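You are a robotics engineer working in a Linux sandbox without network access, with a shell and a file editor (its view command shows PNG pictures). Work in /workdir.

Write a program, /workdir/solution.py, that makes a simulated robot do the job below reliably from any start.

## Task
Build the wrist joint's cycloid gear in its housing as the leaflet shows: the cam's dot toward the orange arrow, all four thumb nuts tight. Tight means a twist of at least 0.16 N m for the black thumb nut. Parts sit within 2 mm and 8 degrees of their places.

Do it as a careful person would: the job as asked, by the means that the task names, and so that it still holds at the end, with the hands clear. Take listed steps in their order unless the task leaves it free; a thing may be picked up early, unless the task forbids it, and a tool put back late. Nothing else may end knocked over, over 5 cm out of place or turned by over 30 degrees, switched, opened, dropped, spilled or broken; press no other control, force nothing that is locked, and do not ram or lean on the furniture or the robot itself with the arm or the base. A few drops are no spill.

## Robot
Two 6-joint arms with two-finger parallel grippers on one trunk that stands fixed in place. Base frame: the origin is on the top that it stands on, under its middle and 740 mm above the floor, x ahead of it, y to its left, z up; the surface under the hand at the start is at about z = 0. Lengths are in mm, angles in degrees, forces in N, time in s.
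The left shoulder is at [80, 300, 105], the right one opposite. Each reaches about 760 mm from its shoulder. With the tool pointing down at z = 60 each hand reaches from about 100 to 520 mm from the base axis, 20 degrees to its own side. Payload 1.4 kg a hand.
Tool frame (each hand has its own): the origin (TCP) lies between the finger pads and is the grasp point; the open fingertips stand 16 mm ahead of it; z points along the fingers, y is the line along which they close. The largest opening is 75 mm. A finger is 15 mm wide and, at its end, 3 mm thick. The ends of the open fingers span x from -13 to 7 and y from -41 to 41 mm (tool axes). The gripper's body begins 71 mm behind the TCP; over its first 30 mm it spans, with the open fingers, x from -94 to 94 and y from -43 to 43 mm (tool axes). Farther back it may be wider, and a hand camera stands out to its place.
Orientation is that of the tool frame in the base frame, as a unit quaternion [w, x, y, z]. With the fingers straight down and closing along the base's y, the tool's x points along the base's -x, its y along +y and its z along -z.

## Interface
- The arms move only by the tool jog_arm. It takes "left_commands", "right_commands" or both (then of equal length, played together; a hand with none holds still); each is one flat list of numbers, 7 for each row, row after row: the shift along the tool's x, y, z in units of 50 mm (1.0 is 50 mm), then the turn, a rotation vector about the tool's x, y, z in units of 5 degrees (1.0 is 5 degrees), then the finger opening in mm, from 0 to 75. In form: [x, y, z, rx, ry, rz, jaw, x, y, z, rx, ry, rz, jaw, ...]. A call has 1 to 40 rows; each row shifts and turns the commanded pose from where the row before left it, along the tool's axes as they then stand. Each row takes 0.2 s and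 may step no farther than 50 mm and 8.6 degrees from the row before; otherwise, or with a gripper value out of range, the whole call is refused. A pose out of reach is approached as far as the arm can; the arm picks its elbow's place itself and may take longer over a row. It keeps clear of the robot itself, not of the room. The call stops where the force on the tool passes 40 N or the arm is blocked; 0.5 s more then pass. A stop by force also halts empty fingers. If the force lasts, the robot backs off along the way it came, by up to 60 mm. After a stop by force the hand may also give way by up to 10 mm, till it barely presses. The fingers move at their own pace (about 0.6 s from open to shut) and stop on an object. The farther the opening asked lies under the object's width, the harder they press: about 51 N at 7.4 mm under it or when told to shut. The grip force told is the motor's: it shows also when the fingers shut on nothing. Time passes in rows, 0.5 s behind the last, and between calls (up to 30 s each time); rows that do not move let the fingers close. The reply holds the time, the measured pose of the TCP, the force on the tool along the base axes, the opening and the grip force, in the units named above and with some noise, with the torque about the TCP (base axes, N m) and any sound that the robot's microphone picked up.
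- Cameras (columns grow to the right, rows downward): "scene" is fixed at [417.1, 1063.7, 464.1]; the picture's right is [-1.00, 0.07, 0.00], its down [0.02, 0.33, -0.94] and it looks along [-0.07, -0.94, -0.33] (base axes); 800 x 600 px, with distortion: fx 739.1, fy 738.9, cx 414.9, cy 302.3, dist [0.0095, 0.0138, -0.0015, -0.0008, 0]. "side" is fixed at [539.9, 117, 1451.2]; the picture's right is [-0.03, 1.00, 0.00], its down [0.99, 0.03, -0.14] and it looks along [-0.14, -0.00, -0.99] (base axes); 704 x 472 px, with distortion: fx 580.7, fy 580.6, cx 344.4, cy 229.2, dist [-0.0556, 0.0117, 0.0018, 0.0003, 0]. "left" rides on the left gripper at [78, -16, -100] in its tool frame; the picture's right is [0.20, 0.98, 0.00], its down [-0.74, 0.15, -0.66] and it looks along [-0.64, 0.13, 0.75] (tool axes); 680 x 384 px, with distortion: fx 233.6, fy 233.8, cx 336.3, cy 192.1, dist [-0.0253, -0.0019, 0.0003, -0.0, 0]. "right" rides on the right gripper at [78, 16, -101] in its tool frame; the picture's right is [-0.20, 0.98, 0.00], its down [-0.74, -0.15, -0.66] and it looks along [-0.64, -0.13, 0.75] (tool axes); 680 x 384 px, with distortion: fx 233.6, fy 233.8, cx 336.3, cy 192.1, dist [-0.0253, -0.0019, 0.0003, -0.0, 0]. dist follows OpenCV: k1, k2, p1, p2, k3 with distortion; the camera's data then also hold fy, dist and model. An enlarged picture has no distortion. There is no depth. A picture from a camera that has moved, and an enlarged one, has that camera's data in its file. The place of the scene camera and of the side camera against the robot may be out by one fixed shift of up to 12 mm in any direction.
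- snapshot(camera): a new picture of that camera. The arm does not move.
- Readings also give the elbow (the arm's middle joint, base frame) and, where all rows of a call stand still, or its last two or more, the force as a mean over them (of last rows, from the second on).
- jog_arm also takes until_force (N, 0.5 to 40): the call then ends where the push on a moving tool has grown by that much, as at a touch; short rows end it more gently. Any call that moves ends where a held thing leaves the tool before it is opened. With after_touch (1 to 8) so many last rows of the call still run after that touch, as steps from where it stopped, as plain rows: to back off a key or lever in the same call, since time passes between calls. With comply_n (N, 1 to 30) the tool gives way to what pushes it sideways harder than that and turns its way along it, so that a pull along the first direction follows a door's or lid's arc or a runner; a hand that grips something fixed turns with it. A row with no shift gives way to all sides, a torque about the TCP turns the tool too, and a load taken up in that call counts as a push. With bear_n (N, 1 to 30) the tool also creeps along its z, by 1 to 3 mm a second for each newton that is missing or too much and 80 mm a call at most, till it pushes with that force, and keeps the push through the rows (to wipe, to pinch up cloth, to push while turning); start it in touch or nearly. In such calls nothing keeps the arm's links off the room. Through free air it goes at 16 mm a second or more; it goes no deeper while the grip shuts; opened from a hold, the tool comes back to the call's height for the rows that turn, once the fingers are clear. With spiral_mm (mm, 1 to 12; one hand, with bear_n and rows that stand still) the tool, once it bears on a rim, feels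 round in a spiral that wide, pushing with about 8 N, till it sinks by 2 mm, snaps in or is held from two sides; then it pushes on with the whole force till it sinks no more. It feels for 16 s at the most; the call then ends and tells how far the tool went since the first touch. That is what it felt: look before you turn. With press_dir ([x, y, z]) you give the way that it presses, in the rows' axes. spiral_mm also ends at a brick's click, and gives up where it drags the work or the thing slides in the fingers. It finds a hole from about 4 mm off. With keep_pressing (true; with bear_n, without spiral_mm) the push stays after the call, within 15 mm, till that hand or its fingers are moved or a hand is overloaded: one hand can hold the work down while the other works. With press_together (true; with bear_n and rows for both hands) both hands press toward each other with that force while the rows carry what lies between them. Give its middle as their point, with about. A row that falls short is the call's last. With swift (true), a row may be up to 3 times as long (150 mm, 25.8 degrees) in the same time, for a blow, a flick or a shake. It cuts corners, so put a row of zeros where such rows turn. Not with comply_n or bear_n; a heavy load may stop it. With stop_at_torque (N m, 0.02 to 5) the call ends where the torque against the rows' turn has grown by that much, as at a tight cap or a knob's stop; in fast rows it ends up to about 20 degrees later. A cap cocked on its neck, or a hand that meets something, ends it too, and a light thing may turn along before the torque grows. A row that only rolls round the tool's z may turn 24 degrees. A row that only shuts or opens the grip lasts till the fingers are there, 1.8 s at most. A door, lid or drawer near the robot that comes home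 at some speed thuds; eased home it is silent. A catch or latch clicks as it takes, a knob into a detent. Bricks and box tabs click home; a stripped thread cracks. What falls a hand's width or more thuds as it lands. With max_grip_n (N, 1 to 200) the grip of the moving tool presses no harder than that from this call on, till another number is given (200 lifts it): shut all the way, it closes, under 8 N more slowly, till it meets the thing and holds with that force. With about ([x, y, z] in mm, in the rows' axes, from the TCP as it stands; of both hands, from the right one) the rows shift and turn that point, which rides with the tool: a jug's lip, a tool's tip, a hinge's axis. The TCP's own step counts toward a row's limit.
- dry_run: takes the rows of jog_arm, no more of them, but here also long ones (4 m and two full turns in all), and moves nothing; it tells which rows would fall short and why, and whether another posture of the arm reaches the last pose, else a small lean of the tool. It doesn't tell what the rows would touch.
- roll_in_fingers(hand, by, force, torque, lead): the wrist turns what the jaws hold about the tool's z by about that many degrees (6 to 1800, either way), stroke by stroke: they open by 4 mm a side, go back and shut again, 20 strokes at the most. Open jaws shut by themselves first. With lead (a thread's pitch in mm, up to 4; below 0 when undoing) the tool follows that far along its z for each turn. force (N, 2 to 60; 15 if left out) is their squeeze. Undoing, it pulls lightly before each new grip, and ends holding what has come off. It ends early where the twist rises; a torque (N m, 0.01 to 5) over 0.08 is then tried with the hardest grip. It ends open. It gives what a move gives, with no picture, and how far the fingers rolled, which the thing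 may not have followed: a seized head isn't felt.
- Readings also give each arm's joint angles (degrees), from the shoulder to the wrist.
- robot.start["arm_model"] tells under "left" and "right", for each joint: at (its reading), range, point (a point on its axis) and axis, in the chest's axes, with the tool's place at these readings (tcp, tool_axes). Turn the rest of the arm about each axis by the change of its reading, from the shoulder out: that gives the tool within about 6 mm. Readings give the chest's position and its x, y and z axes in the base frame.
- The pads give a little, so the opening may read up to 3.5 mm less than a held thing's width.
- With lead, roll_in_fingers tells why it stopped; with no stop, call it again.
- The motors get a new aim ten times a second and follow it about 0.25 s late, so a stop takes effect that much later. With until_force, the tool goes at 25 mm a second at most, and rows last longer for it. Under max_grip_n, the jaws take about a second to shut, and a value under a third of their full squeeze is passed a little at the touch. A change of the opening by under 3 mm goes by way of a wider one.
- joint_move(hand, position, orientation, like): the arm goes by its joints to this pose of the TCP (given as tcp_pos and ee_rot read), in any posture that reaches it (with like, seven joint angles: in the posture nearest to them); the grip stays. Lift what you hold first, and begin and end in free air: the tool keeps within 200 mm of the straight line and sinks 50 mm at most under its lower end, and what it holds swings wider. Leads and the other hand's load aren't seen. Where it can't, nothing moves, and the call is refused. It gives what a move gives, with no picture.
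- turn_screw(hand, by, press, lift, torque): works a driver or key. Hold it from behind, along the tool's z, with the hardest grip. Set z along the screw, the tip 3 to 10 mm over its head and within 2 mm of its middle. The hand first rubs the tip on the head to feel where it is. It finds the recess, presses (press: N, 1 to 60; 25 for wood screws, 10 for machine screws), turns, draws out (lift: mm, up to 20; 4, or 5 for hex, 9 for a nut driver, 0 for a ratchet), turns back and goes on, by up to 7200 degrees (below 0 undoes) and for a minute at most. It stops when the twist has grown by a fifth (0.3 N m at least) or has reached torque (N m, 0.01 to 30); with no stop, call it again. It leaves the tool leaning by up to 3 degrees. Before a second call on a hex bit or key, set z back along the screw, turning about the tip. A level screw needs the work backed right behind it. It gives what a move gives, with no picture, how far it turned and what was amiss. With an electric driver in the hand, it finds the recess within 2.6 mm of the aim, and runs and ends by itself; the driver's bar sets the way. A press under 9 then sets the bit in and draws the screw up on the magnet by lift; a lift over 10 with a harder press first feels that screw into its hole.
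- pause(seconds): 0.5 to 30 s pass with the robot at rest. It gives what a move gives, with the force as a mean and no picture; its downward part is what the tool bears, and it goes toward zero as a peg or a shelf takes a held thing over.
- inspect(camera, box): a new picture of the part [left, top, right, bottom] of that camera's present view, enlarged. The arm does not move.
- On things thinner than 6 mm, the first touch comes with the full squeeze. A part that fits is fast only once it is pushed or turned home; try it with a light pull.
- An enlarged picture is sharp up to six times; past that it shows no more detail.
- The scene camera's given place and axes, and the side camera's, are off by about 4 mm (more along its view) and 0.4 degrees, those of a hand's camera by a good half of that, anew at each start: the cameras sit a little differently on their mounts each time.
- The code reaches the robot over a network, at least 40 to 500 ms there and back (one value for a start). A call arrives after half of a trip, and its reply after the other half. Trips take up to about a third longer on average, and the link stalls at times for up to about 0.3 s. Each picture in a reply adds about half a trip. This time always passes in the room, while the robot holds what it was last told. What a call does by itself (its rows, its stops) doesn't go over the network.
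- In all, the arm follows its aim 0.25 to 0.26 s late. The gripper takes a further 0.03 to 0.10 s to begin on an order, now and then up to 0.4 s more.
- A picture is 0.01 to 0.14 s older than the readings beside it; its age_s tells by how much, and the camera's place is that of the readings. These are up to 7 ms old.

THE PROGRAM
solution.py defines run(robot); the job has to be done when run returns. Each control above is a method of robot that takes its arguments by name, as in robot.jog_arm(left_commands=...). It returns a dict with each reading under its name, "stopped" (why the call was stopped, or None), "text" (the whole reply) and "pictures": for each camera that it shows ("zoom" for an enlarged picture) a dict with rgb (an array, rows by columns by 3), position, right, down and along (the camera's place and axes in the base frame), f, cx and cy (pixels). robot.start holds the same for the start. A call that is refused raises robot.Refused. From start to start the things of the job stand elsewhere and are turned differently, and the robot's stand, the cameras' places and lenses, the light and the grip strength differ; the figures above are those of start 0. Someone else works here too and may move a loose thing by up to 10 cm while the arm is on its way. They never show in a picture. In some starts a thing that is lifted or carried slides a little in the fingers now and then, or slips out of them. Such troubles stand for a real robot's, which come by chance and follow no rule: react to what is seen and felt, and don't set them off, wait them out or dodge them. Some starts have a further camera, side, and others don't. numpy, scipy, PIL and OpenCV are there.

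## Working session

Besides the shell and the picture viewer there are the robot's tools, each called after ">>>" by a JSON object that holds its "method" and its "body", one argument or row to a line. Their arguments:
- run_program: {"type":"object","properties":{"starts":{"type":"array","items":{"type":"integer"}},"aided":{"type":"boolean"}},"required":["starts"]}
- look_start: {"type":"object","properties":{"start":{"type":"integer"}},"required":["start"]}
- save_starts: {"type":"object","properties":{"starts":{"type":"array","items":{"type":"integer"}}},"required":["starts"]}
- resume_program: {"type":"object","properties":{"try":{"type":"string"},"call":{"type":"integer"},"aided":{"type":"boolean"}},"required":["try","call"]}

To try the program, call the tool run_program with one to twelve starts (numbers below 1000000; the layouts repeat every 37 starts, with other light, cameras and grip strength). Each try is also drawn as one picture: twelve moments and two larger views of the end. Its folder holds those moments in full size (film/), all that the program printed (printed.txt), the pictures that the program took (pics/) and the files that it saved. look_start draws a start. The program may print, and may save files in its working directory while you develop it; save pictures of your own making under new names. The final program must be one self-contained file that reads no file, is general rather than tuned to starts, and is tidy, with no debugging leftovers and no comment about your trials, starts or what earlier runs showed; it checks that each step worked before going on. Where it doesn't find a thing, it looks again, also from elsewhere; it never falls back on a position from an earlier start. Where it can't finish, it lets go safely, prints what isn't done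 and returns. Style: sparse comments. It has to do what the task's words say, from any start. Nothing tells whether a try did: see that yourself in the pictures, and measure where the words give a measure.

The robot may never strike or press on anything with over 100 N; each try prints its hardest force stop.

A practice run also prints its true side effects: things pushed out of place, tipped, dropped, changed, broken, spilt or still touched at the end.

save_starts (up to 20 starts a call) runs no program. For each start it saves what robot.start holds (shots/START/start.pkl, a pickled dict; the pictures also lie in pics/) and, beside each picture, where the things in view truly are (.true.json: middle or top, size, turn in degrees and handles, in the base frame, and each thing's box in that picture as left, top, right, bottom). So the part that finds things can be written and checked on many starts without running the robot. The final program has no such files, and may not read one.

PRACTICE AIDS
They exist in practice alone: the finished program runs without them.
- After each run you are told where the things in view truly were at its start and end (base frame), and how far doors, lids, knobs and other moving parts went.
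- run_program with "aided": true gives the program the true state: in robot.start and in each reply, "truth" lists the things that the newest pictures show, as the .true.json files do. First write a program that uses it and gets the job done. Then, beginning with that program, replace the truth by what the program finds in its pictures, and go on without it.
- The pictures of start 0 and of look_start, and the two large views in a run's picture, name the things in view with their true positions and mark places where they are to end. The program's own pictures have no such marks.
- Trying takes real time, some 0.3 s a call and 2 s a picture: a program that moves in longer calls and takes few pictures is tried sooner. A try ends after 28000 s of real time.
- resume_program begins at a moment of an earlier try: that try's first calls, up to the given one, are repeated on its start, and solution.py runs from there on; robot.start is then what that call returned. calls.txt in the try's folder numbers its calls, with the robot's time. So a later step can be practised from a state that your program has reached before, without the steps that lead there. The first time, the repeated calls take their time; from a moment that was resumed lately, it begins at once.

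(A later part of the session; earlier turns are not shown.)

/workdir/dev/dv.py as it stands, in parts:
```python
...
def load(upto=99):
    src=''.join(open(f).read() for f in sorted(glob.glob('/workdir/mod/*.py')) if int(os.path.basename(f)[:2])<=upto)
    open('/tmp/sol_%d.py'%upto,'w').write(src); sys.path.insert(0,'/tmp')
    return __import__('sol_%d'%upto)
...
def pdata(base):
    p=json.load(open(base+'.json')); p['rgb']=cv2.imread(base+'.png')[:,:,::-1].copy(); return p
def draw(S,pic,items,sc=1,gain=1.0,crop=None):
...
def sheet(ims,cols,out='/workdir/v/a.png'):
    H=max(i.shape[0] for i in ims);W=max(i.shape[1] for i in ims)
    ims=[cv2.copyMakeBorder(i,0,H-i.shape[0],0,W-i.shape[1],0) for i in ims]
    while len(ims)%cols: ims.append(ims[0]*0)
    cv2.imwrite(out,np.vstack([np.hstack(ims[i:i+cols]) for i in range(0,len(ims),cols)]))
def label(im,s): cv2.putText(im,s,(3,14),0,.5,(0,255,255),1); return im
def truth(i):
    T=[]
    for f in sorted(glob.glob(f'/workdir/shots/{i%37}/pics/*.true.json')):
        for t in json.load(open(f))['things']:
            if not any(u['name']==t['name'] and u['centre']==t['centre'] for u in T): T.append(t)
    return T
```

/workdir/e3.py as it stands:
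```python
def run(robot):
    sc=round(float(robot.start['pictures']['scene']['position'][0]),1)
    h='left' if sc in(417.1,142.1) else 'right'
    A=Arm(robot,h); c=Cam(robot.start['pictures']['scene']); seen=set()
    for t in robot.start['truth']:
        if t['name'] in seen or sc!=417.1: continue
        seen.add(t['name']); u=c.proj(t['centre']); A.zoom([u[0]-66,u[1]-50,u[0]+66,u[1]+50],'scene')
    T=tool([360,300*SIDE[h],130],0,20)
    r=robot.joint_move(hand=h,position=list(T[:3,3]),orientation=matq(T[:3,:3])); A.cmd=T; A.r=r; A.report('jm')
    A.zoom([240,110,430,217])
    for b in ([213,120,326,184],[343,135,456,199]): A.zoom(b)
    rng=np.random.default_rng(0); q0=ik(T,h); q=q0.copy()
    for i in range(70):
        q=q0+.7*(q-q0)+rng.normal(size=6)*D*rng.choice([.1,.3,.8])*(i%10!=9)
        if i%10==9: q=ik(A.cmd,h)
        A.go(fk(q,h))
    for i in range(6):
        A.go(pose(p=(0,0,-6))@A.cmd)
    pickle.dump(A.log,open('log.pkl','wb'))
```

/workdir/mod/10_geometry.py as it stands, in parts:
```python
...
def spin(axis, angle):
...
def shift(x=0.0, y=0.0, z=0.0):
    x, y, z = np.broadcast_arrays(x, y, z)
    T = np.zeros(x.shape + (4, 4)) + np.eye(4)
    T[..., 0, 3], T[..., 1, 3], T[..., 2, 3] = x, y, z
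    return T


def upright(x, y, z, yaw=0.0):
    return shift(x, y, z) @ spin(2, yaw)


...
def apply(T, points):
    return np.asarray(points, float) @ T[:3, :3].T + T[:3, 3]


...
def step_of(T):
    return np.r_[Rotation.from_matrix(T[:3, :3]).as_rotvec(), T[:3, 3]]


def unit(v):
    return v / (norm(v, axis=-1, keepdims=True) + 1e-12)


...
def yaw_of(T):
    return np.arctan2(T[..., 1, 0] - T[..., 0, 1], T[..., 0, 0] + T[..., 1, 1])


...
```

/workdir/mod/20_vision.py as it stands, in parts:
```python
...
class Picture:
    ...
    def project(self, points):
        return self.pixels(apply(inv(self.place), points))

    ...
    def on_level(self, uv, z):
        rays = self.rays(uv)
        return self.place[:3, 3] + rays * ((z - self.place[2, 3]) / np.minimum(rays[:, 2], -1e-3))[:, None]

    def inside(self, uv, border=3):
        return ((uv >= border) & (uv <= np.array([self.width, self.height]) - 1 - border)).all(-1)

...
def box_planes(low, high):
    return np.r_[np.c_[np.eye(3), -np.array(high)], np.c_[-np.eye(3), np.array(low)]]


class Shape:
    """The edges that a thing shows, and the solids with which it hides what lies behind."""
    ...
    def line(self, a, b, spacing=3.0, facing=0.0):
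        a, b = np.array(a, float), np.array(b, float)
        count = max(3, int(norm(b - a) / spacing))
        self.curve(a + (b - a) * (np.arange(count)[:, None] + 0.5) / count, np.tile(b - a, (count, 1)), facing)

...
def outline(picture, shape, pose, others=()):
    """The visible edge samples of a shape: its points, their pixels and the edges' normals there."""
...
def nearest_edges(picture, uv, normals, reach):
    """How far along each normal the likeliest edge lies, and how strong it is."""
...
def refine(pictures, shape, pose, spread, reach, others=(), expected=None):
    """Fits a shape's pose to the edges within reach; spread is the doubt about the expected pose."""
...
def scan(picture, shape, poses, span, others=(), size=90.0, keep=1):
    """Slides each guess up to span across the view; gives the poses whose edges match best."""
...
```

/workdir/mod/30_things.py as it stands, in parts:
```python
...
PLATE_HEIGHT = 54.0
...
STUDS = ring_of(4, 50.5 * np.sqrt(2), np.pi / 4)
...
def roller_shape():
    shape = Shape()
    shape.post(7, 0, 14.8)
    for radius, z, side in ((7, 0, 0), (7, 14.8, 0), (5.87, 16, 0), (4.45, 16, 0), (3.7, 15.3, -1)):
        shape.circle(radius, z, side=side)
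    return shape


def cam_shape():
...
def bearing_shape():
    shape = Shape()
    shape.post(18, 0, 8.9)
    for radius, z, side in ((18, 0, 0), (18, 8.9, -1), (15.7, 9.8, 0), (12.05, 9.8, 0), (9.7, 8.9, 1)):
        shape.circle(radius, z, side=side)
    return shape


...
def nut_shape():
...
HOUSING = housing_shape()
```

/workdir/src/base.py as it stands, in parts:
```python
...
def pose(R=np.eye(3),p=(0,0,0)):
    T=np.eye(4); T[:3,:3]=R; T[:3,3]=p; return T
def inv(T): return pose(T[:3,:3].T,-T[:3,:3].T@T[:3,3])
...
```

View /workdir/v/a.png

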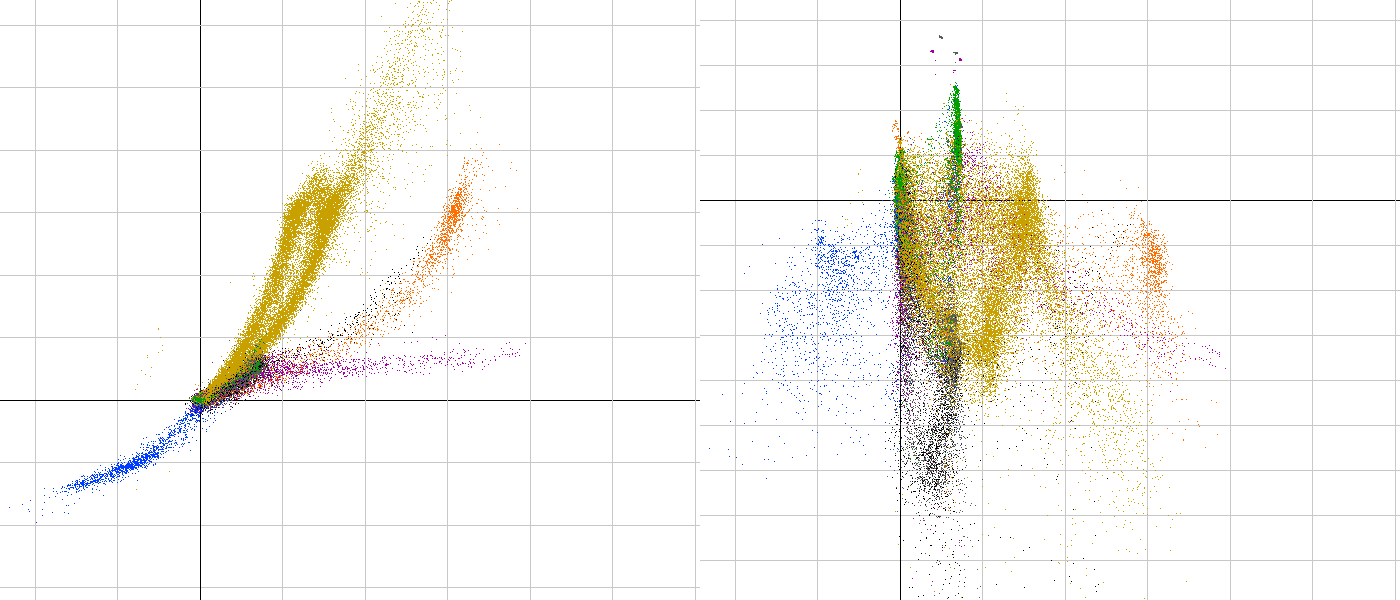

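```bash
cd /workdir
cat > mod/40_body.py <<'EOF'
# ---------------------------------------------------------------- the robot's body

LINKS = [(2, (0, 0, 0)), (1, (20, 0, 105)), (1, (0, 0, 264)), (1, (-60, 0, 245)), (0, (0, 0, 74)), (2, (0, 0, 35.3))]
FLANGE_TO_TCP = (44, 0, 131)
LOWEST = np.array([-140, -80, 12, -87, -70, -116]) * DEG
HIGHEST = np.array([140, 115, 170, 87, 70, 116]) * DEG
# A finger at steps along the tool's z: how far it flares toward -x and how thick it is.
FINGER = [(16, -5.5, 3), (9, -11, 4), (2, -16.5, 5.5), (-9, -25, 7.5), (-20, -35, 11), (-31, -45, 16), (-43, -61, 21),
          (-55, -94, 27)]


def frames(q, base):
    """The poses of the six links and of the tool, stacked on the third axis from the end."""
    T, out = shift(*base), []
    for k, (axis, offset) in enumerate(LINKS):
        T = T @ shift(*offset) @ spin(axis, q[..., k])
        out.append(T)
    return np.stack(out + [T @ shift(*FLANGE_TO_TCP)], -3)


def solve(T, base):
    """The joint angles for tool poses, with the elbow up; NaN where out of reach."""
    wrist = (T @ shift(-44, 0, -166.3))[..., :3, 3] - base
    turn = np.arctan2(wrist[..., 1], wrist[..., 0])
    M = spin(2, -turn) @ T
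    swing = np.arcsin(np.clip(-M[..., 1, 2], -1, 1))
    pitch = np.arctan2(M[..., 0, 2], M[..., 2, 2]) % (2 * np.pi)
    roll = yaw_of(spin(0, -swing) @ spin(1, -pitch) @ M)
    out, up = norm(wrist[..., :2], axis=-1) - 20 - 74 * np.sin(pitch), wrist[..., 2] - 105 - 74 * np.cos(pitch)
    upper, fore = 264.0, np.hypot(245, 60)
    cosine = (out ** 2 + up ** 2 - upper ** 2 - fore ** 2) / (2 * upper * fore)
    bend = np.arccos(np.where(abs(cosine) <= 1, cosine, np.nan))
    shoulder = np.arctan2(out, up) - np.arctan2(fore * np.sin(bend), upper + fore * np.cos(bend))
    elbow = bend + np.arctan2(60, 245)
    return np.stack([turn, shoulder, elbow, pitch - shoulder - elbow, swing, roll], -1)


def body_balls(side, jaw):
    """Balls that fill the arm: rows of link number, centre and radius."""
    balls = [(1, 0, 0, z, 44) for z in (130, 195, 264)] + [(2, -45, 0, 50, 46)]
    balls += [(2, -60, 0, z, 42) for z in (105, 150, 200, 245)]
    balls += [(3, 0, 0, 35, 38), (3, -55, 0, 74, 45), (4, 0, 0, 0, 40), (4, 0, 0, 35, 36)]
    balls += [(6, -44, 0, -105, 36), (6, -80, 0, -102, 20), (6, 86, -18 * side, -109, 19)]
    balls += [(6, x, -side * (x + 40) / 8, -112, 10) for x in (0, 20, 40, 60)]
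    balls += [(6, x, y, -80, 18) for x in (-80, -42, -5) for y in (-30, 30)]
    for z, flare, thick in FINGER:
        radius = thick / 2
        for x in np.linspace(flare + radius, 7 - radius, 4):
            balls += [(6, x, way * (jaw / 2 + radius), min(z, 16 - radius), radius) for way in (-1, 1)]
    return np.array(balls, float)


def hand_shape(jaw):
    """What the hand hides from its own camera, in the tool's frame."""
    shape = Shape()
    shape.blocks.append(box_planes([-96, -jaw / 2 - 40, -92], [13, jaw / 2 + 40, -60]))
    for (z0, x0, t0), (z1, x1, t1) in zip([FINGER[k] for k in (0, 3, 5)], [FINGER[k] for k in (3, 5, 7)]):
        for way in (-1, 1):
            flare, back = unit(np.array([z1 - z0, 0, x0 - x1])), unit(np.array([0, way * (z0 - z1), t1 - t0]))
            shape.blocks.append(np.array([
                [1, 0, 0, -8], [0, 0, 1, -z0 - 1], [0, 0, -1, z1 - 6], [0, -way, 0, jaw / 2 - 0.3],
                [*flare, -flare @ (x0, 0, z0) - 1], [*back, -back @ (0, way * (jaw / 2 + t0), z0) - 1]]))
    return shape


def distance_to(shape, points):
    """How far points in a shape's frame are from its solids; less than the truth near a block's corners."""
    nearest = np.full(len(points), np.inf)
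    for x, y, radius, bottom, top in shape.posts:
        out = np.hypot(points[:, 0] - x, points[:, 1] - y) - radius
        over = np.maximum(bottom - points[:, 2], points[:, 2] - top)
        nearest = np.minimum(nearest, np.hypot(out.clip(0), over.clip(0)) + np.maximum(out, over).clip(None, 0))
    for planes in shape.blocks:
        nearest = np.minimum(nearest, (points @ planes[:, :3].T + planes[:, 3]).max(1))
    return nearest


def leaflet_shape():
    """The leaflet on its stand; the origin is the middle of its lower edge."""
    shape = Shape()
    slope = np.array([0, np.sin(30 * DEG), np.cos(30 * DEG)])
    corners = [np.array([x, 0, 3]) + slope * up for x, up in ((-210, 0), (210, 0), (210, 297), (-210, 297))]
    for k in range(4):
        shape.line(corners[k - 1], corners[k], 8.0)
    shape.blocks.append(np.r_[box_planes([-209, 0, -5], [209, 175, 258]), [[0, -slope[2], slope[1], -1.0]]])
    return shape


def solid(posts=(), boxes=()):
    shape = Shape()
    shape.posts, shape.blocks = list(posts), [box_planes(*box) for box in boxes]
    return shape


LEAFLET = leaflet_shape()
POLE = [(solid([(0, 0, 54, 0, 50), (0, 0, 44, 0, 115)]), np.eye(4)),
        (solid([(0, 0, 26, 0, 900)]), shift(-4, 0, 100) @ spin(1, -18.6 * DEG))]
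ARM_FOOT = solid([(0, 0, 44, 0, 60), (5, 0, 56, 55, 150)], [([-38, -103, -5], [38, 103, 4])])
HOUSING_FOOT = solid(boxes=[([-58, -58, -54], [58, 58, -49]), ([-77, -12, -54], [77, 12, -45])])
HOUSING_BULK = solid(boxes=[([-64, -64, -54], [64, 64, 30])], posts=[(*stud, 4, 30, 52) for stud in STUDS])


EOF
cat > mod/50_sight.py <<'EOF'
# ---------------------------------------------------------------- colours

def chroma(picture):
    """Per pixel: log of red over green, log of green over blue, log of green."""
    if "chroma" not in picture.cache:
        red, green, blue = cv2.split(np.log(cv2.GaussianBlur(picture.rgb.astype("f"), (0, 0), 0.8) + 8))
        picture.cache["chroma"] = np.dstack([red - green, green - blue, green])
    return picture.cache["chroma"]


def pixel_grid(picture, step):
    return np.mgrid[step // 2:picture.height:step, step // 2:picture.width:step].transpose(1, 2, 0)[..., ::-1]


def table_tone(picture):
    """The chroma of the blue table top, which tells this camera's colour cast."""
    uv = pixel_grid(picture, 6).reshape(-1, 2)
    spots = picture.on_level(uv, 0)
    values = chroma(picture)[uv[:, 1], uv[:, 0]]
    values = values[(norm(spots[:, :2] - (300, 0), axis=1) < 450) & (values[:, 2] > 4.1)]
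    usual = np.array([-0.15, -0.17])
    values = values[norm(values[:, :2] - usual, axis=1) < 0.18]
    if len(values) < 60:
        return np.r_[usual, 4.8]
    seeds = values[::len(values) // 60, :2]
    near = norm(values[:, :2] - seeds[:, None], axis=2) < 0.03
    return np.median(values[near[(near.sum(1) * np.exp(-12 * seeds.sum(1))).argmax()]], axis=0)


def colours(picture, tone):
    warm, yellow, light = cv2.split((chroma(picture) - tone).astype("f"))
    grey = (abs(warm - 0.13) < 0.13) & (abs(yellow - 0.13) < 0.15)
    return {"table": (abs(warm) < 0.06) & (abs(yellow) < 0.07) & (light > -0.7),
            "gold": (yellow > 0.33) & (yellow > 1.4 * warm) & (warm > 0.14),
            "orange": (warm > 0.36) & (yellow > 0.5 * warm) & (yellow < 1.35 * warm),
            "red": (warm > 0.27) & (yellow < 0.55 * warm),
            "blue": (warm < -0.08) & (yellow < -0.09),
            "black": grey & (light < -0.55),
            "white": grey & (warm > 0.1) & (light > 0.05)}


def patches(mask, least=4):
    """The connected patches of a mask: their centres, their areas and a rim of pixels round each."""
    count, labels, stats, centres = cv2.connectedComponentsWithStats(mask.astype("u1"))
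    for k in range(1, count):
        left, top, width, height, area = stats[k]
        if area >= least:
            window = np.s_[max(top - 7, 0):top + height + 7, max(left - 7, 0):left + width + 7]
            away = cv2.distanceTransform((labels[window] != k).astype("u1"), cv2.DIST_L2, 3)
            rim = np.zeros(mask.shape, bool)
            rim[window] = (away > 3) & (away < 7)
            yield centres[k], area, rim


def housing_guesses(picture):
    """Poses of the housing that put its arrow on an orange patch, the likeliest first."""
    masks = colours(picture, table_tone(picture))
    found = []
    for centre, area, rim in patches(masks["orange"], 3):
        spot = picture.on_level([centre], PLATE_HEIGHT)[0]
        ray = apply(inv(picture.place), spot)
        size = area * ray[2] ** 3 / picture.f ** 2 / (picture.place[2, 3] - PLATE_HEIGHT)
        if 8 < size < 200 and norm(spot[:2]) < 750 and masks["white"][rim].mean() > 0.25:
            poses = [upright(*spot, yaw) @ shift(-51.5) for yaw in np.arange(0, 360, 4) * DEG]
            found += scan(picture, HOUSING, poses, 12, size=70)[:2]
    return sorted(found, key=lambda item: -item[0])


EOF
cat > dev/gt.py <<'EOF'
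from dv import *
S=load(50); from sol_50 import *
ims=[];out={}
for st in range(37):
    pics=[Picture(pdata(f'/workdir/shots/{st}/pics/000_{c}')) for c in ('scene','side')]; R=[]
    for pic in pics:
        for s,T in housing_guesses(pic)[:2]:
            f=refine([pic],HOUSING,T,[.007,.007,.1,8,8,3],4); R.append((f.quality,s,f.pose))
    if not R: print(st,'none'); continue
    q,s,H=max(R,key=lambda r:r[1]); H=upright(*H[:3,3],yaw_of(H))
    L=max(((sc,T,p) for p in pics for sc,T in scan(p,LEAFLET,[H@upright(-8,145,-54,y*DEG) for y in range(-12,13,2)],60,size=120)[:1]),key=lambda r:r[0])
    f=refine([L[2]],LEAFLET,L[1],[.01,.01,.05,15,15,5],8); E=inv(H)@f.pose
    P=apply(inv(H),[t['centre'] for t in truth(st)]); B=apply(inv(H),[[60,300,0],[60,-300,0]])
    print(st,'s%.2f q%.2f'%(s,q),np.round(H[:3,3]),round(yaw_of(H)/DEG),'leaf %.2f'%L[0],np.round(E[:3,3]),round(yaw_of(E)/DEG),'x',np.round([P[:,0].min(),P[:,0].max(),P[:,1].min(),P[:,1].max()]),'near',round(abs(P[:,:2]).max(1).min()),'B',np.round(B[:,:2].ravel()))
    out[st]=(H,f.pose,s)
pickle.dump(out,open('gt.pkl','wb'))
EOF
cd dev; time python3 gt.py
```

```text
0 s0.26 q0.68 [354. 123.  58.] -135 leaf 0.66 [-15. 147. -38.] -3 x [-349.  327. -190.  227.] near 98 B [  84. -333.  507.   93.]
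1 s0.41 q0.78 [318.  93.  53.] -90 leaf 0.56 [ -6. 152. -44.] 0 x [-384.  407. -157.  107.] near 107 B [-207. -258.  393. -259.]
2 s0.34 q0.74 [ 323. -211.   57.] -90 leaf 0.49 [ -5. 135. -36.] 2 x [-334.  257. -265.  202.] near 100 B [-510. -264.   90. -263.]
3 s0.29 q0.61 [356. 130.  59.] -135 leaf 0.59 [ 17. 156. -44.] 0 x [-284.  331. -210.  124.] near 90 B [  90. -329.  512.   98.]
4 s0.34 q0.69 [ 327. -184.   57.] -90 leaf 0.56 [ 24. 135. -40.] 0 x [-347.  446. -189.  283.] near 82 B [-486. -263.  114. -268.]
5 s0.38 q0.73 [370. 121.  61.] -90 leaf 0.56 [-36. 137. -42.] 0 x [-308.  297. -212.   92.] near 70 B [-177. -311.  423. -308.]
6 s0.28 q0.65 [352. 120.  58.] -135 leaf 0.60 [  7. 156. -48.] 0 x [-381.  380. -174.  223.] near 73 B [  79. -334.  504.   90.]
7 s0.40 q0.75 [ 373. -135.   56.] -45 leaf 0.64 [ -8. 139. -38.] 1 x [-360.  353. -193.  215.] near 104 B [-529.   88. -106. -337.]
8 s0.31 q0.69 [363. 122.  57.] -135 leaf 0.59 [ -0. 156. -53.] 2 x [-268.  359. -193.  220.] near 93 B [  90. -340.  513.   85.]
9 s0.29 q0.69 [369. -71.  60.] -45 leaf 0.66 [ 15. 138. -42.] 0 x [-368.  334. -111.  281.] near 95 B [-481.   41.  -55. -381.]
10 s0.31 q0.62 [365.  56.  56.] -135 leaf 0.58 [  9. 145. -48.] 3 x [-346.  346. -243.  198.] near 98 B [  43. -388.  467.   36.]
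11 s0.32 q0.67 [393.  87.  58.] -135 leaf 0.54 [ 14. 151. -39.] -1 x [-379.  357. -236.  120.] near 87 B [  85. -386.  509.   38.]
12 s0.30 q0.66 [377. -64.  55.] -45 leaf 0.60 [ 40. 147. -42.] 2 x [-390.  368. -196.  211.] near 81 B [-482.   32.  -57. -391.]
13 s0.30 q0.66 [358. 124.  56.] -135 leaf 0.54 [  2. 158. -40.] 0 x [-239.  394. -215.  146.] near 101 B [  88. -335.  510.   91.]
14 s0.30 q0.66 [355. 118.  53.] -135 leaf 0.65 [-28. 149. -40.] 0 x [-356.  305. -222.  199.] near 81 B [  80. -337.  504.   87.]
15 s0.29 q0.63 [321.  95.  57.] -90 leaf 0.57 [-21. 154. -54.] -1 x [-290.  369. -209.  164.] near 73 B [-206. -260.  394. -262.]
16 s0.25 q0.53 [363. 119.  57.] -135 leaf 0.65 [ -1. 147. -43.] 0 x [-304.  410. -234.  125.] near 80 B [  87. -342.  510.   83.]
17 s0.34 q0.54 [ 365. -119.   57.] -45 leaf 0.56 [ 42. 113. -46.] -2 x [-392.  334. -213.  158.] near 76 B [-512.   84.  -90. -343.]
18 s0.31 q0.69 [378. -64.  58.] -45 leaf 0.71 [ 29. 142. -46.] 1 x [-353.  439. -197.  229.] near 96 B [-482.   33.  -58. -392.]
19 s0.31 q0.65 [356.  47.  59.] -135 leaf 0.52 [ 38. 145. -42.] 3 x [-319.  403. -189.  228.] near 84 B [  30. -388.  455.   35.]
20 s0.31 q0.63 [276. 163.  64.] -90 leaf 0.58 [-10. 134. -43.] 1 x [-393.  368. -195.  242.] near 82 B [-137. -216.  463. -215.]
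21 s0.38 q0.79 [ 380. -141.   59.] -45 leaf 0.68 [ -6. 147. -42.] -1 x [-329.  384. -191.  187.] near 92 B [-538.   87. -115. -338.]
22 s0.36 q0.74 [ 377. -132.   57.] -45 leaf 0.69 [ -1. 149. -44.] 0 x [-382.  317. -211.  127.] near 85 B [-530.   81. -106. -343.]
23 s0.38 q0.76 [376. -63.  64.] -45 leaf 0.63 [ 36. 132. -45.] 0 x [-315.  426. -175.  248.] near 70 B [-480.   35.  -57. -391.]
24 s0.30 q0.63 [354. 131.  60.] -135 leaf 0.54 [  1. 163. -50.] 2 x [-276.  405. -258.  123.] near 99 B [  91. -326.  512.  102.]
25 s0.37 q0.70 [379. 124.  57.] -135 leaf 0.45 [ 29. 132. -41.] 1 x [-301.  386. -210.  176.] near 74 B [ 102. -350.  526.   75.]
26 s0.40 q0.76 [401.  84.  58.] -135 leaf 0.68 [ 12. 147. -42.] 0 x [-375.  342. -227.  232.] near 82 B [  91. -393.  513.   33.]
27 s0.34 q0.66 [381. -68.  58.] -45 leaf 0.73 [ 10. 146. -42.] 0 x [-349.  406. -244.  184.] near 93 B [-487.   34.  -63. -391.]
28 s0.31 q0.75 [371. -65.  57.] -45 leaf 0.67 [ 15. 150. -47.] 0 x [-326.  358. -185.  216.] near 109 B [-478.   37.  -53. -386.]
29 s0.40 q0.76 [ 374. -131.   57.] -45 leaf 0.66 [ -6. 144. -38.] 0 x [-372.  361. -241.  119.] near 105 B [-526.   84. -103. -341.]
30 s0.40 q0.71 [370. 127.  58.] -135 leaf 0.59 [  7. 147. -37.] 0 x [-331.  368. -214.  185.] near 79 B [  98. -342.  521.   83.]
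31 s0.33 q0.69 [356. 117.  56.] -135 leaf 0.54 [ 46. 139. -43.] -1 x [-306.  285. -219.  109.] near 92 B [  81. -339.  504.   87.]
32 s0.39 q0.74 [385. -65.  58.] -45 leaf 0.61 [ 15. 129. -43.] -1 x [-388.  431. -160.   95.] near 81 B [-487.   32.  -66. -395.]
33 s0.34 q0.65 [366.  50.  60.] -135 leaf 0.49 [ 26. 164. -46.] 2 x [-274.  354. -210.   68.] near 96 B [  41. -393.  464.   33.]
34 s0.33 q0.64 [362.  54.  55.] -135 leaf 0.58 [ 18. 151. -38.] 0 x [-314.  367. -200.  248.] near 93 B [  39. -388.  464.   36.]
35 s0.36 q0.74 [ 315. -213.   55.] -90 leaf 0.56 [ -8. 142. -37.] 0 x [-382.  309. -253.  282.] near 94 B [-513. -255.   87. -255.]
36 s0.33 q0.74 [359. 115.  52.] -135 leaf 0.65 [-57. 125. -32.] 0 x [-342.  316. -164.  126.] near 71 B [  81. -343.  505.   82.]
real	3m50.608s
user	3m49.173s
sys	0m1.644s
```

```bash
cd /workdir/dev; cat > wall.py <<'EOF'
from dv import *
S=load(50); from sol_50 import *
G=pickle.load(open('gt.pkl','rb')); o=[];hz=[]
for st in range(37):
    r=[]
    for c in ('scene','side'):
        pic=Picture(pdata(f'/workdir/shots/{st}/pics/000_{c}')); H=G[st][0]; m=colours(pic,table_tone(pic))['table']
        ys=np.arange(250,500,3); fr=[]
        for y in ys:
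            P=apply(upright(H[0,3],H[1,3],0,yaw_of(H)),[(x,y,0) for x in np.r_[-560:-300:10,300:560:10]]); uv=pic.project(P); k=pic.inside(uv); fr.append(m[uv[k,1].astype(int),uv[k,0].astype(int)].sum())
        fr=np.array(fr); d=fr[:-3]-fr[3:]; r.append(int(ys[d.argmax()]+4) if d.max()>5 else 0)
    o.append(r)
print(o)
# plate height from zooms that show both the housing and a part
H=G[0][0]
for k,sh,P in ((1,cam_shape(),(398,217,0)),(2,roller_shape(),(470,155,0)),(6,nut_shape(),(232,-201,0)),(5,bearing_shape(),(300,-251,0))):
    pic=Picture(pdata('/workdir/runs/006_start0/pics/%03d_zoom'%k))
    T=scan(pic,sh,[upright(*P,y*DEG) for y in range(0,360,20)],20,size=50)[0][1]; f=refine([pic],sh,T,[.005,.005,1,.5,.5,.5],1); print(k,f.quality,f.pose[:3,3]-P)
for k in (5,6):
    pic=Picture(pdata('/workdir/runs/006_start0/pics/%03d_zoom'%k)); T=scan(pic,HOUSING,[H],20,size=200)[0][1]; f=refine([pic],HOUSING,T,[.005,.005,.02,9,9,9],2); print(f.quality,f.pose[:3,3])
for st in range(0,37,3):
    s=pickle.load(open(f'/workdir/shots/{st}/start.pkl','rb')); out=[]
    for h,b in (('left',300),('right',-300)):
        w,x,y,z=s[h+'_ee_rot']; T=shift(*s[h+'_tcp_pos']); T[:3,:3]=Rotation.from_quat([x,y,z,w]).as_matrix(); out+=[np.round(solve(T,np.array([60,b,0]))/DEG),np.round((inv(T)@Picture(s['pictures'][h]).told)[:3,3],1)]
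    print(st,*out)
EOF
python3 wall.py
```

```text
[[395, 368], [0, 365], [374, 371], [0, 371], [368, 356], [0, 0], [380, 374], [0, 365], [377, 374], [383, 374], [0, 371], [383, 371], [0, 371], [380, 371], [371, 368], [0, 368], [416, 368], [0, 365], [347, 353], [368, 374], [395, 362], [0, 371], [392, 368], [0, 365], [0, 371], [368, 0], [368, 362], [374, 365], [0, 368], [380, 371], [368, 368], [0, 368], [0, 356], [0, 374], [362, 368], [374, 362], [0, 365]]
1 0.9669421487603306 [ 4.33 -3.89  7.19]
2 0.8333333333333334 [ 4.45 -3.46  7.54]
6 0.93 [ 3.88 -3.9   9.46]
5 0.8452380952380952 [ 5.01 -3.77  9.7 ]
0.7015590200445434 [361.13 116.27  62.48]
0.7965367965367965 [361.01 114.94  62.08]
0 [-0. 26. 72. 83.  0. -0.] [  78.6  -16.5 -101.9] [  1. -21. 110.  61.  -0.   0.] [  78.9   15.4 -100.8]
3 [-0. 26. 72. 83.  0. -0.] [  77.7  -16.5 -101.7] [  0. -21. 110.  61.  -1.   0.] [  77.6   15.9 -100.4]
6 [-0. 26. 72. 83.  0. -0.] [  78.3  -15.8 -101.5] [  1. -21. 110.  61.  -0.   0.] [  78.3   17.1 -100.4]
9 [-0.  5. 97. 80.  0. -0.] [  77.9  -15.7 -102. ] [ 0. 26. 73. 82. -0.  0.] [  78.4   17.2 -100.3]
12 [-0.  5. 97. 80.  0. -0.] [  78.6  -15.6 -101.6] [ 0. 26. 72. 83. -0.  0.] [  78.8   16.3 -100.2]
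15 [-0. 26. 77. 78.  0. -0.] [  77.8  -16.5 -101.5] [ 0. 26. 72. 83. -0.  0.] [  77.5   16.2 -100.4]
18 [-0.  5. 99. 77.  0. -0.] [  78.8  -16.9 -101.9] [ 0. 26. 73. 82. -0.  0.] [  78.8   15.6 -100.5]
21 [ -1. -21. 111.  62.   0.  -0.] [  77.1  -16.1 -101.4] [ 0. 26. 73. 82. -0.  0.] [  77.2   16.5 -100.5]
24 [-0. 26. 76. 80.  0. -0.] [  77.8  -16.4 -102.1] [  1. -21. 110.  62.   0.   1.] [ 77.2  16.4 -99.6]
27 [-0.  5. 98. 79.  0. -0.] [  78.   -16.7 -101.5] [ 0. 26. 73. 82. -0.  1.] [  77.6   15.6 -100.4]
30 [-0. 26. 70. 86.  0. -0.] [  78.3  -16.5 -101.7] [  1. -21. 110.  62.   0.  -0.] [  78.4   15.2 -100.4]
33 [-0. 26. 75. 80.  0. -0.] [  78.7  -16.4 -101.7] [  1. -20. 110.  61.  -0.   1.] [  79.2   15.3 -100.8]
36 [-0. 26. 74. 81.  0. -0.] [  78.4  -16.2 -101.5] [ 11.   5. 100.  77.  -0.  11.] [ 79.   17.3 -99.5]
```

```bash
cd /workdir/dev; cat > fing.py <<'EOF'
from dv import *
S=load(50); from sol_50 import *
ims=[]
for f in sorted(glob.glob('/workdir/runs/006_start0/pics/*_zoom.png'))[7:]+sorted(glob.glob('/workdir/runs/004_start0/pics/*_zoom.png'))[-6:]:
    p=Picture(pdata(f[:-4])); 
    if p.width!=680: continue
    ims.append(label((255*(p.rgb[:,:,::-1]/255.)**.7).astype('u1').copy(),f[14:-9]+' f%d'%p.f))
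sheet(ims[:9],3)
EOF
python3 fing.py; grep -n -i "jaw\|zoom" ../e3.py | head
```

```text
7:        seen.add(t['name']); u=c.proj(t['centre']); A.zoom([u[0]-66,u[1]-50,u[0]+66,u[1]+50],'scene')
10:    A.zoom([240,110,430,217])
11:    for b in ([213,120,326,184],[343,135,456,199]): A.zoom(b)
```

View /workdir/v/a.png

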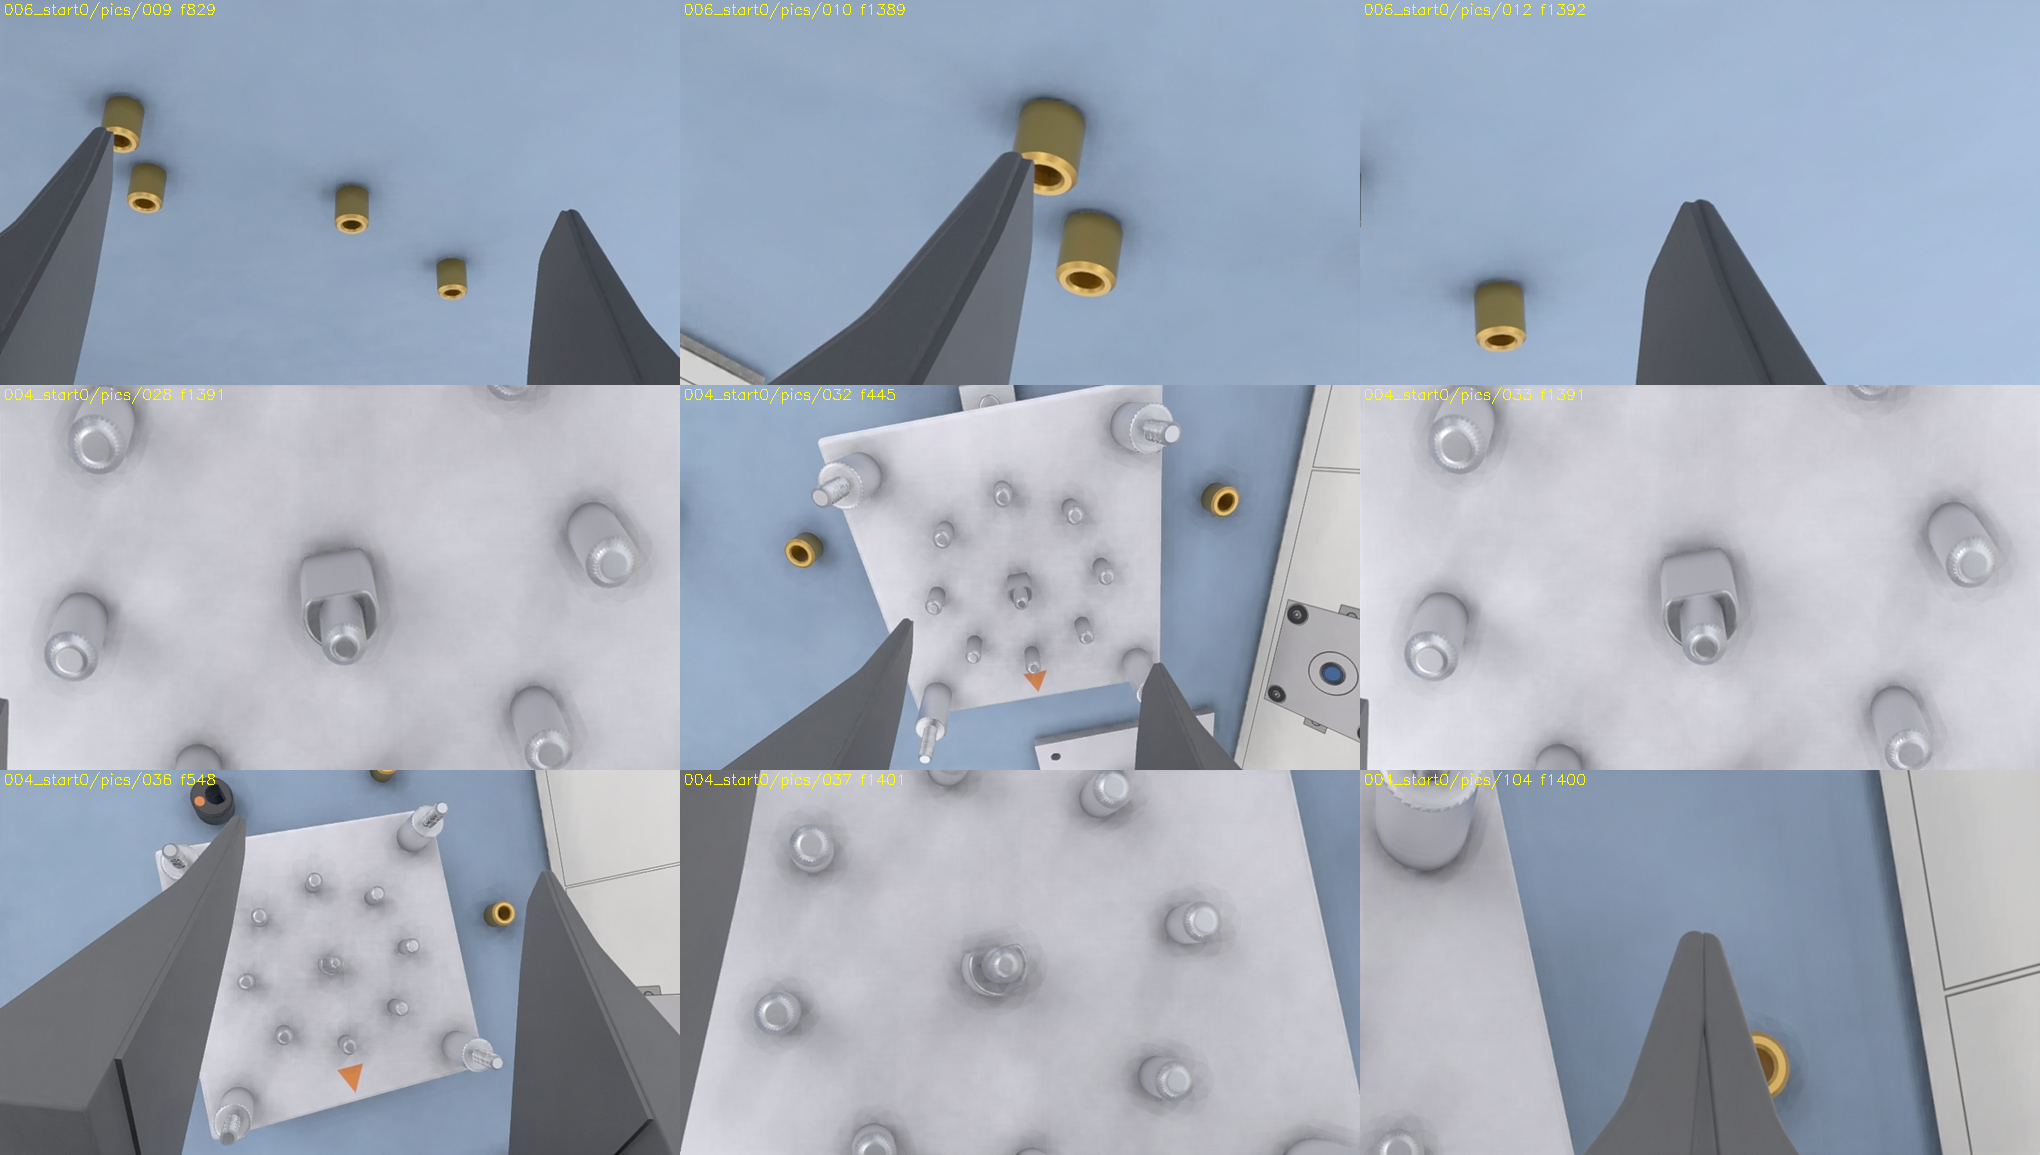

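```bash
cd /workdir/dev; cat > fing2.py <<'EOF'
from dv import *
S=load(50); from sol_50 import *
def tips(g):
    s=Shape()
    for w in (-1,1):
        s.line((6.5,w*(37.5+g[0]),14),(6.5,w*(37.5+g[1]),-7),1.5)
        s.line((g[2],w*37.8,14),(g[3],w*38.8,-7),1.5)
        s.line((5,w*37.5,g[4]),(-3,w*37.5,g[4]),1.5)
        s.line((g[5],w*38.1,g[4]),(g[5],w*40.2,g[4]),1.5)
    return s
V=[]
for st in range(37):
    s=pickle.load(open(f'/workdir/shots/{st}/start.pkl','rb'))
    for h in ('left','right'):
        w,x,y,z=s[h+'_ee_rot']; T=shift(*s[h+'_tcp_pos']); T[:3,:3]=Rotation.from_quat([x,y,z,w]).as_matrix(); V.append((Picture(s['pictures'][h]),T))
g=np.array([3.5,7,-7,-23.5,16,6.5])
for it in range(6):
    sh=tips(g); F=[]
    for p,T in V:
        T1=scan(p,sh,[T],6,size=400)[0][1]; F.append(refine([p],sh,T1,[.008,.008,.008,2,2,2],1.2,expected=T))
    E=np.array([step_of(inv(T)@f.pose) for f,(p,T) in zip(F,V)]); q=np.array([f.quality for f in F]); k=q>np.median(q)*.8
    print(g,'q',np.percentile(q,[0,10,50]),'mean',np.median(E[k,3:],0),'std',E[k,3:].std(0),'L/R',np.median(E[0::2,3:],0),np.median(E[1::2,3:],0))
    A=[];b=[]; m=np.median(E[k,3:],0)
    for f,(p,T),kk in zip(F,V,k):
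        if not kk: continue
        _,uv,n=outline(p,sh,f.pose); gap,s=nearest_edges(p,uv,n,2.5); T2=f.pose@shift(*(-m*(it<3)))
        u2=outline(p,sh,T2)[1]; J=np.array([((outline(p,tips(g+d*.01),T2)[1]-u2)*n).sum(1)/.01 for d in np.eye(6)]).T; e=gap+((uv-u2)*n).sum(1); w=(s>2)/(1+gap**2); A.append(J*w[:,None]); b.append(e*w)
    g=g+np.linalg.lstsq(np.vstack(A),np.concatenate(b),rcond=None)[0]
sheet([draw(S,V[i][0],[(sh,F[i].pose)],4)[400:860,800:1900] for i in (0,3,np.argmin(q))],1)
EOF
python3 fing2.py
```

```text
[  3.5   7.   -7.  -23.5  16.    6.5] q [0.68 0.83 0.91] mean [-0.64 -0.42 -0.88] std [2.13 1.43 1.98] L/R [-0.75 -0.33 -1.08] [-0.46 -0.45 -0.29]
[  2.77   6.52  -6.24 -26.    14.15   6.4 ] q [0.57 0.93 0.99] mean [ 0.04 -0.4  -0.14] std [2.07 1.43 2.09] L/R [-0.07 -0.43 -0.59] [ 0.13 -0.15  0.78]
[  2.78   6.56  -5.74 -26.33  13.88   6.58] q [0.57 0.93 0.99] mean [ 0.   -0.4  -0.06] std [2.07 1.43 2.1 ] L/R [-0.12 -0.42 -0.51] [ 0.08 -0.16  0.77]
[  2.78   6.56  -5.57 -26.45  13.81   6.62] q [0.57 0.92 0.99] mean [-0.   -0.4  -0.06] std [2.07 1.43 2.1 ] L/R [-0.13 -0.43 -0.48] [ 0.08 -0.15  0.8 ]
[  2.79   6.57  -5.55 -26.46  13.78   6.67] q [0.57 0.92 0.99] mean [-0.02 -0.4  -0.04] std [2.07 1.43 2.1 ] L/R [-0.14 -0.42 -0.48] [ 0.06 -0.14  0.79]
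[  2.8    6.58  -5.54 -26.45  13.77   6.69] q [0.57 0.91 0.99] mean [-0.04 -0.4  -0.06] std [2.07 1.43 2.11] L/R [-0.16 -0.42 -0.48] [ 0.04 -0.14  0.78]
```

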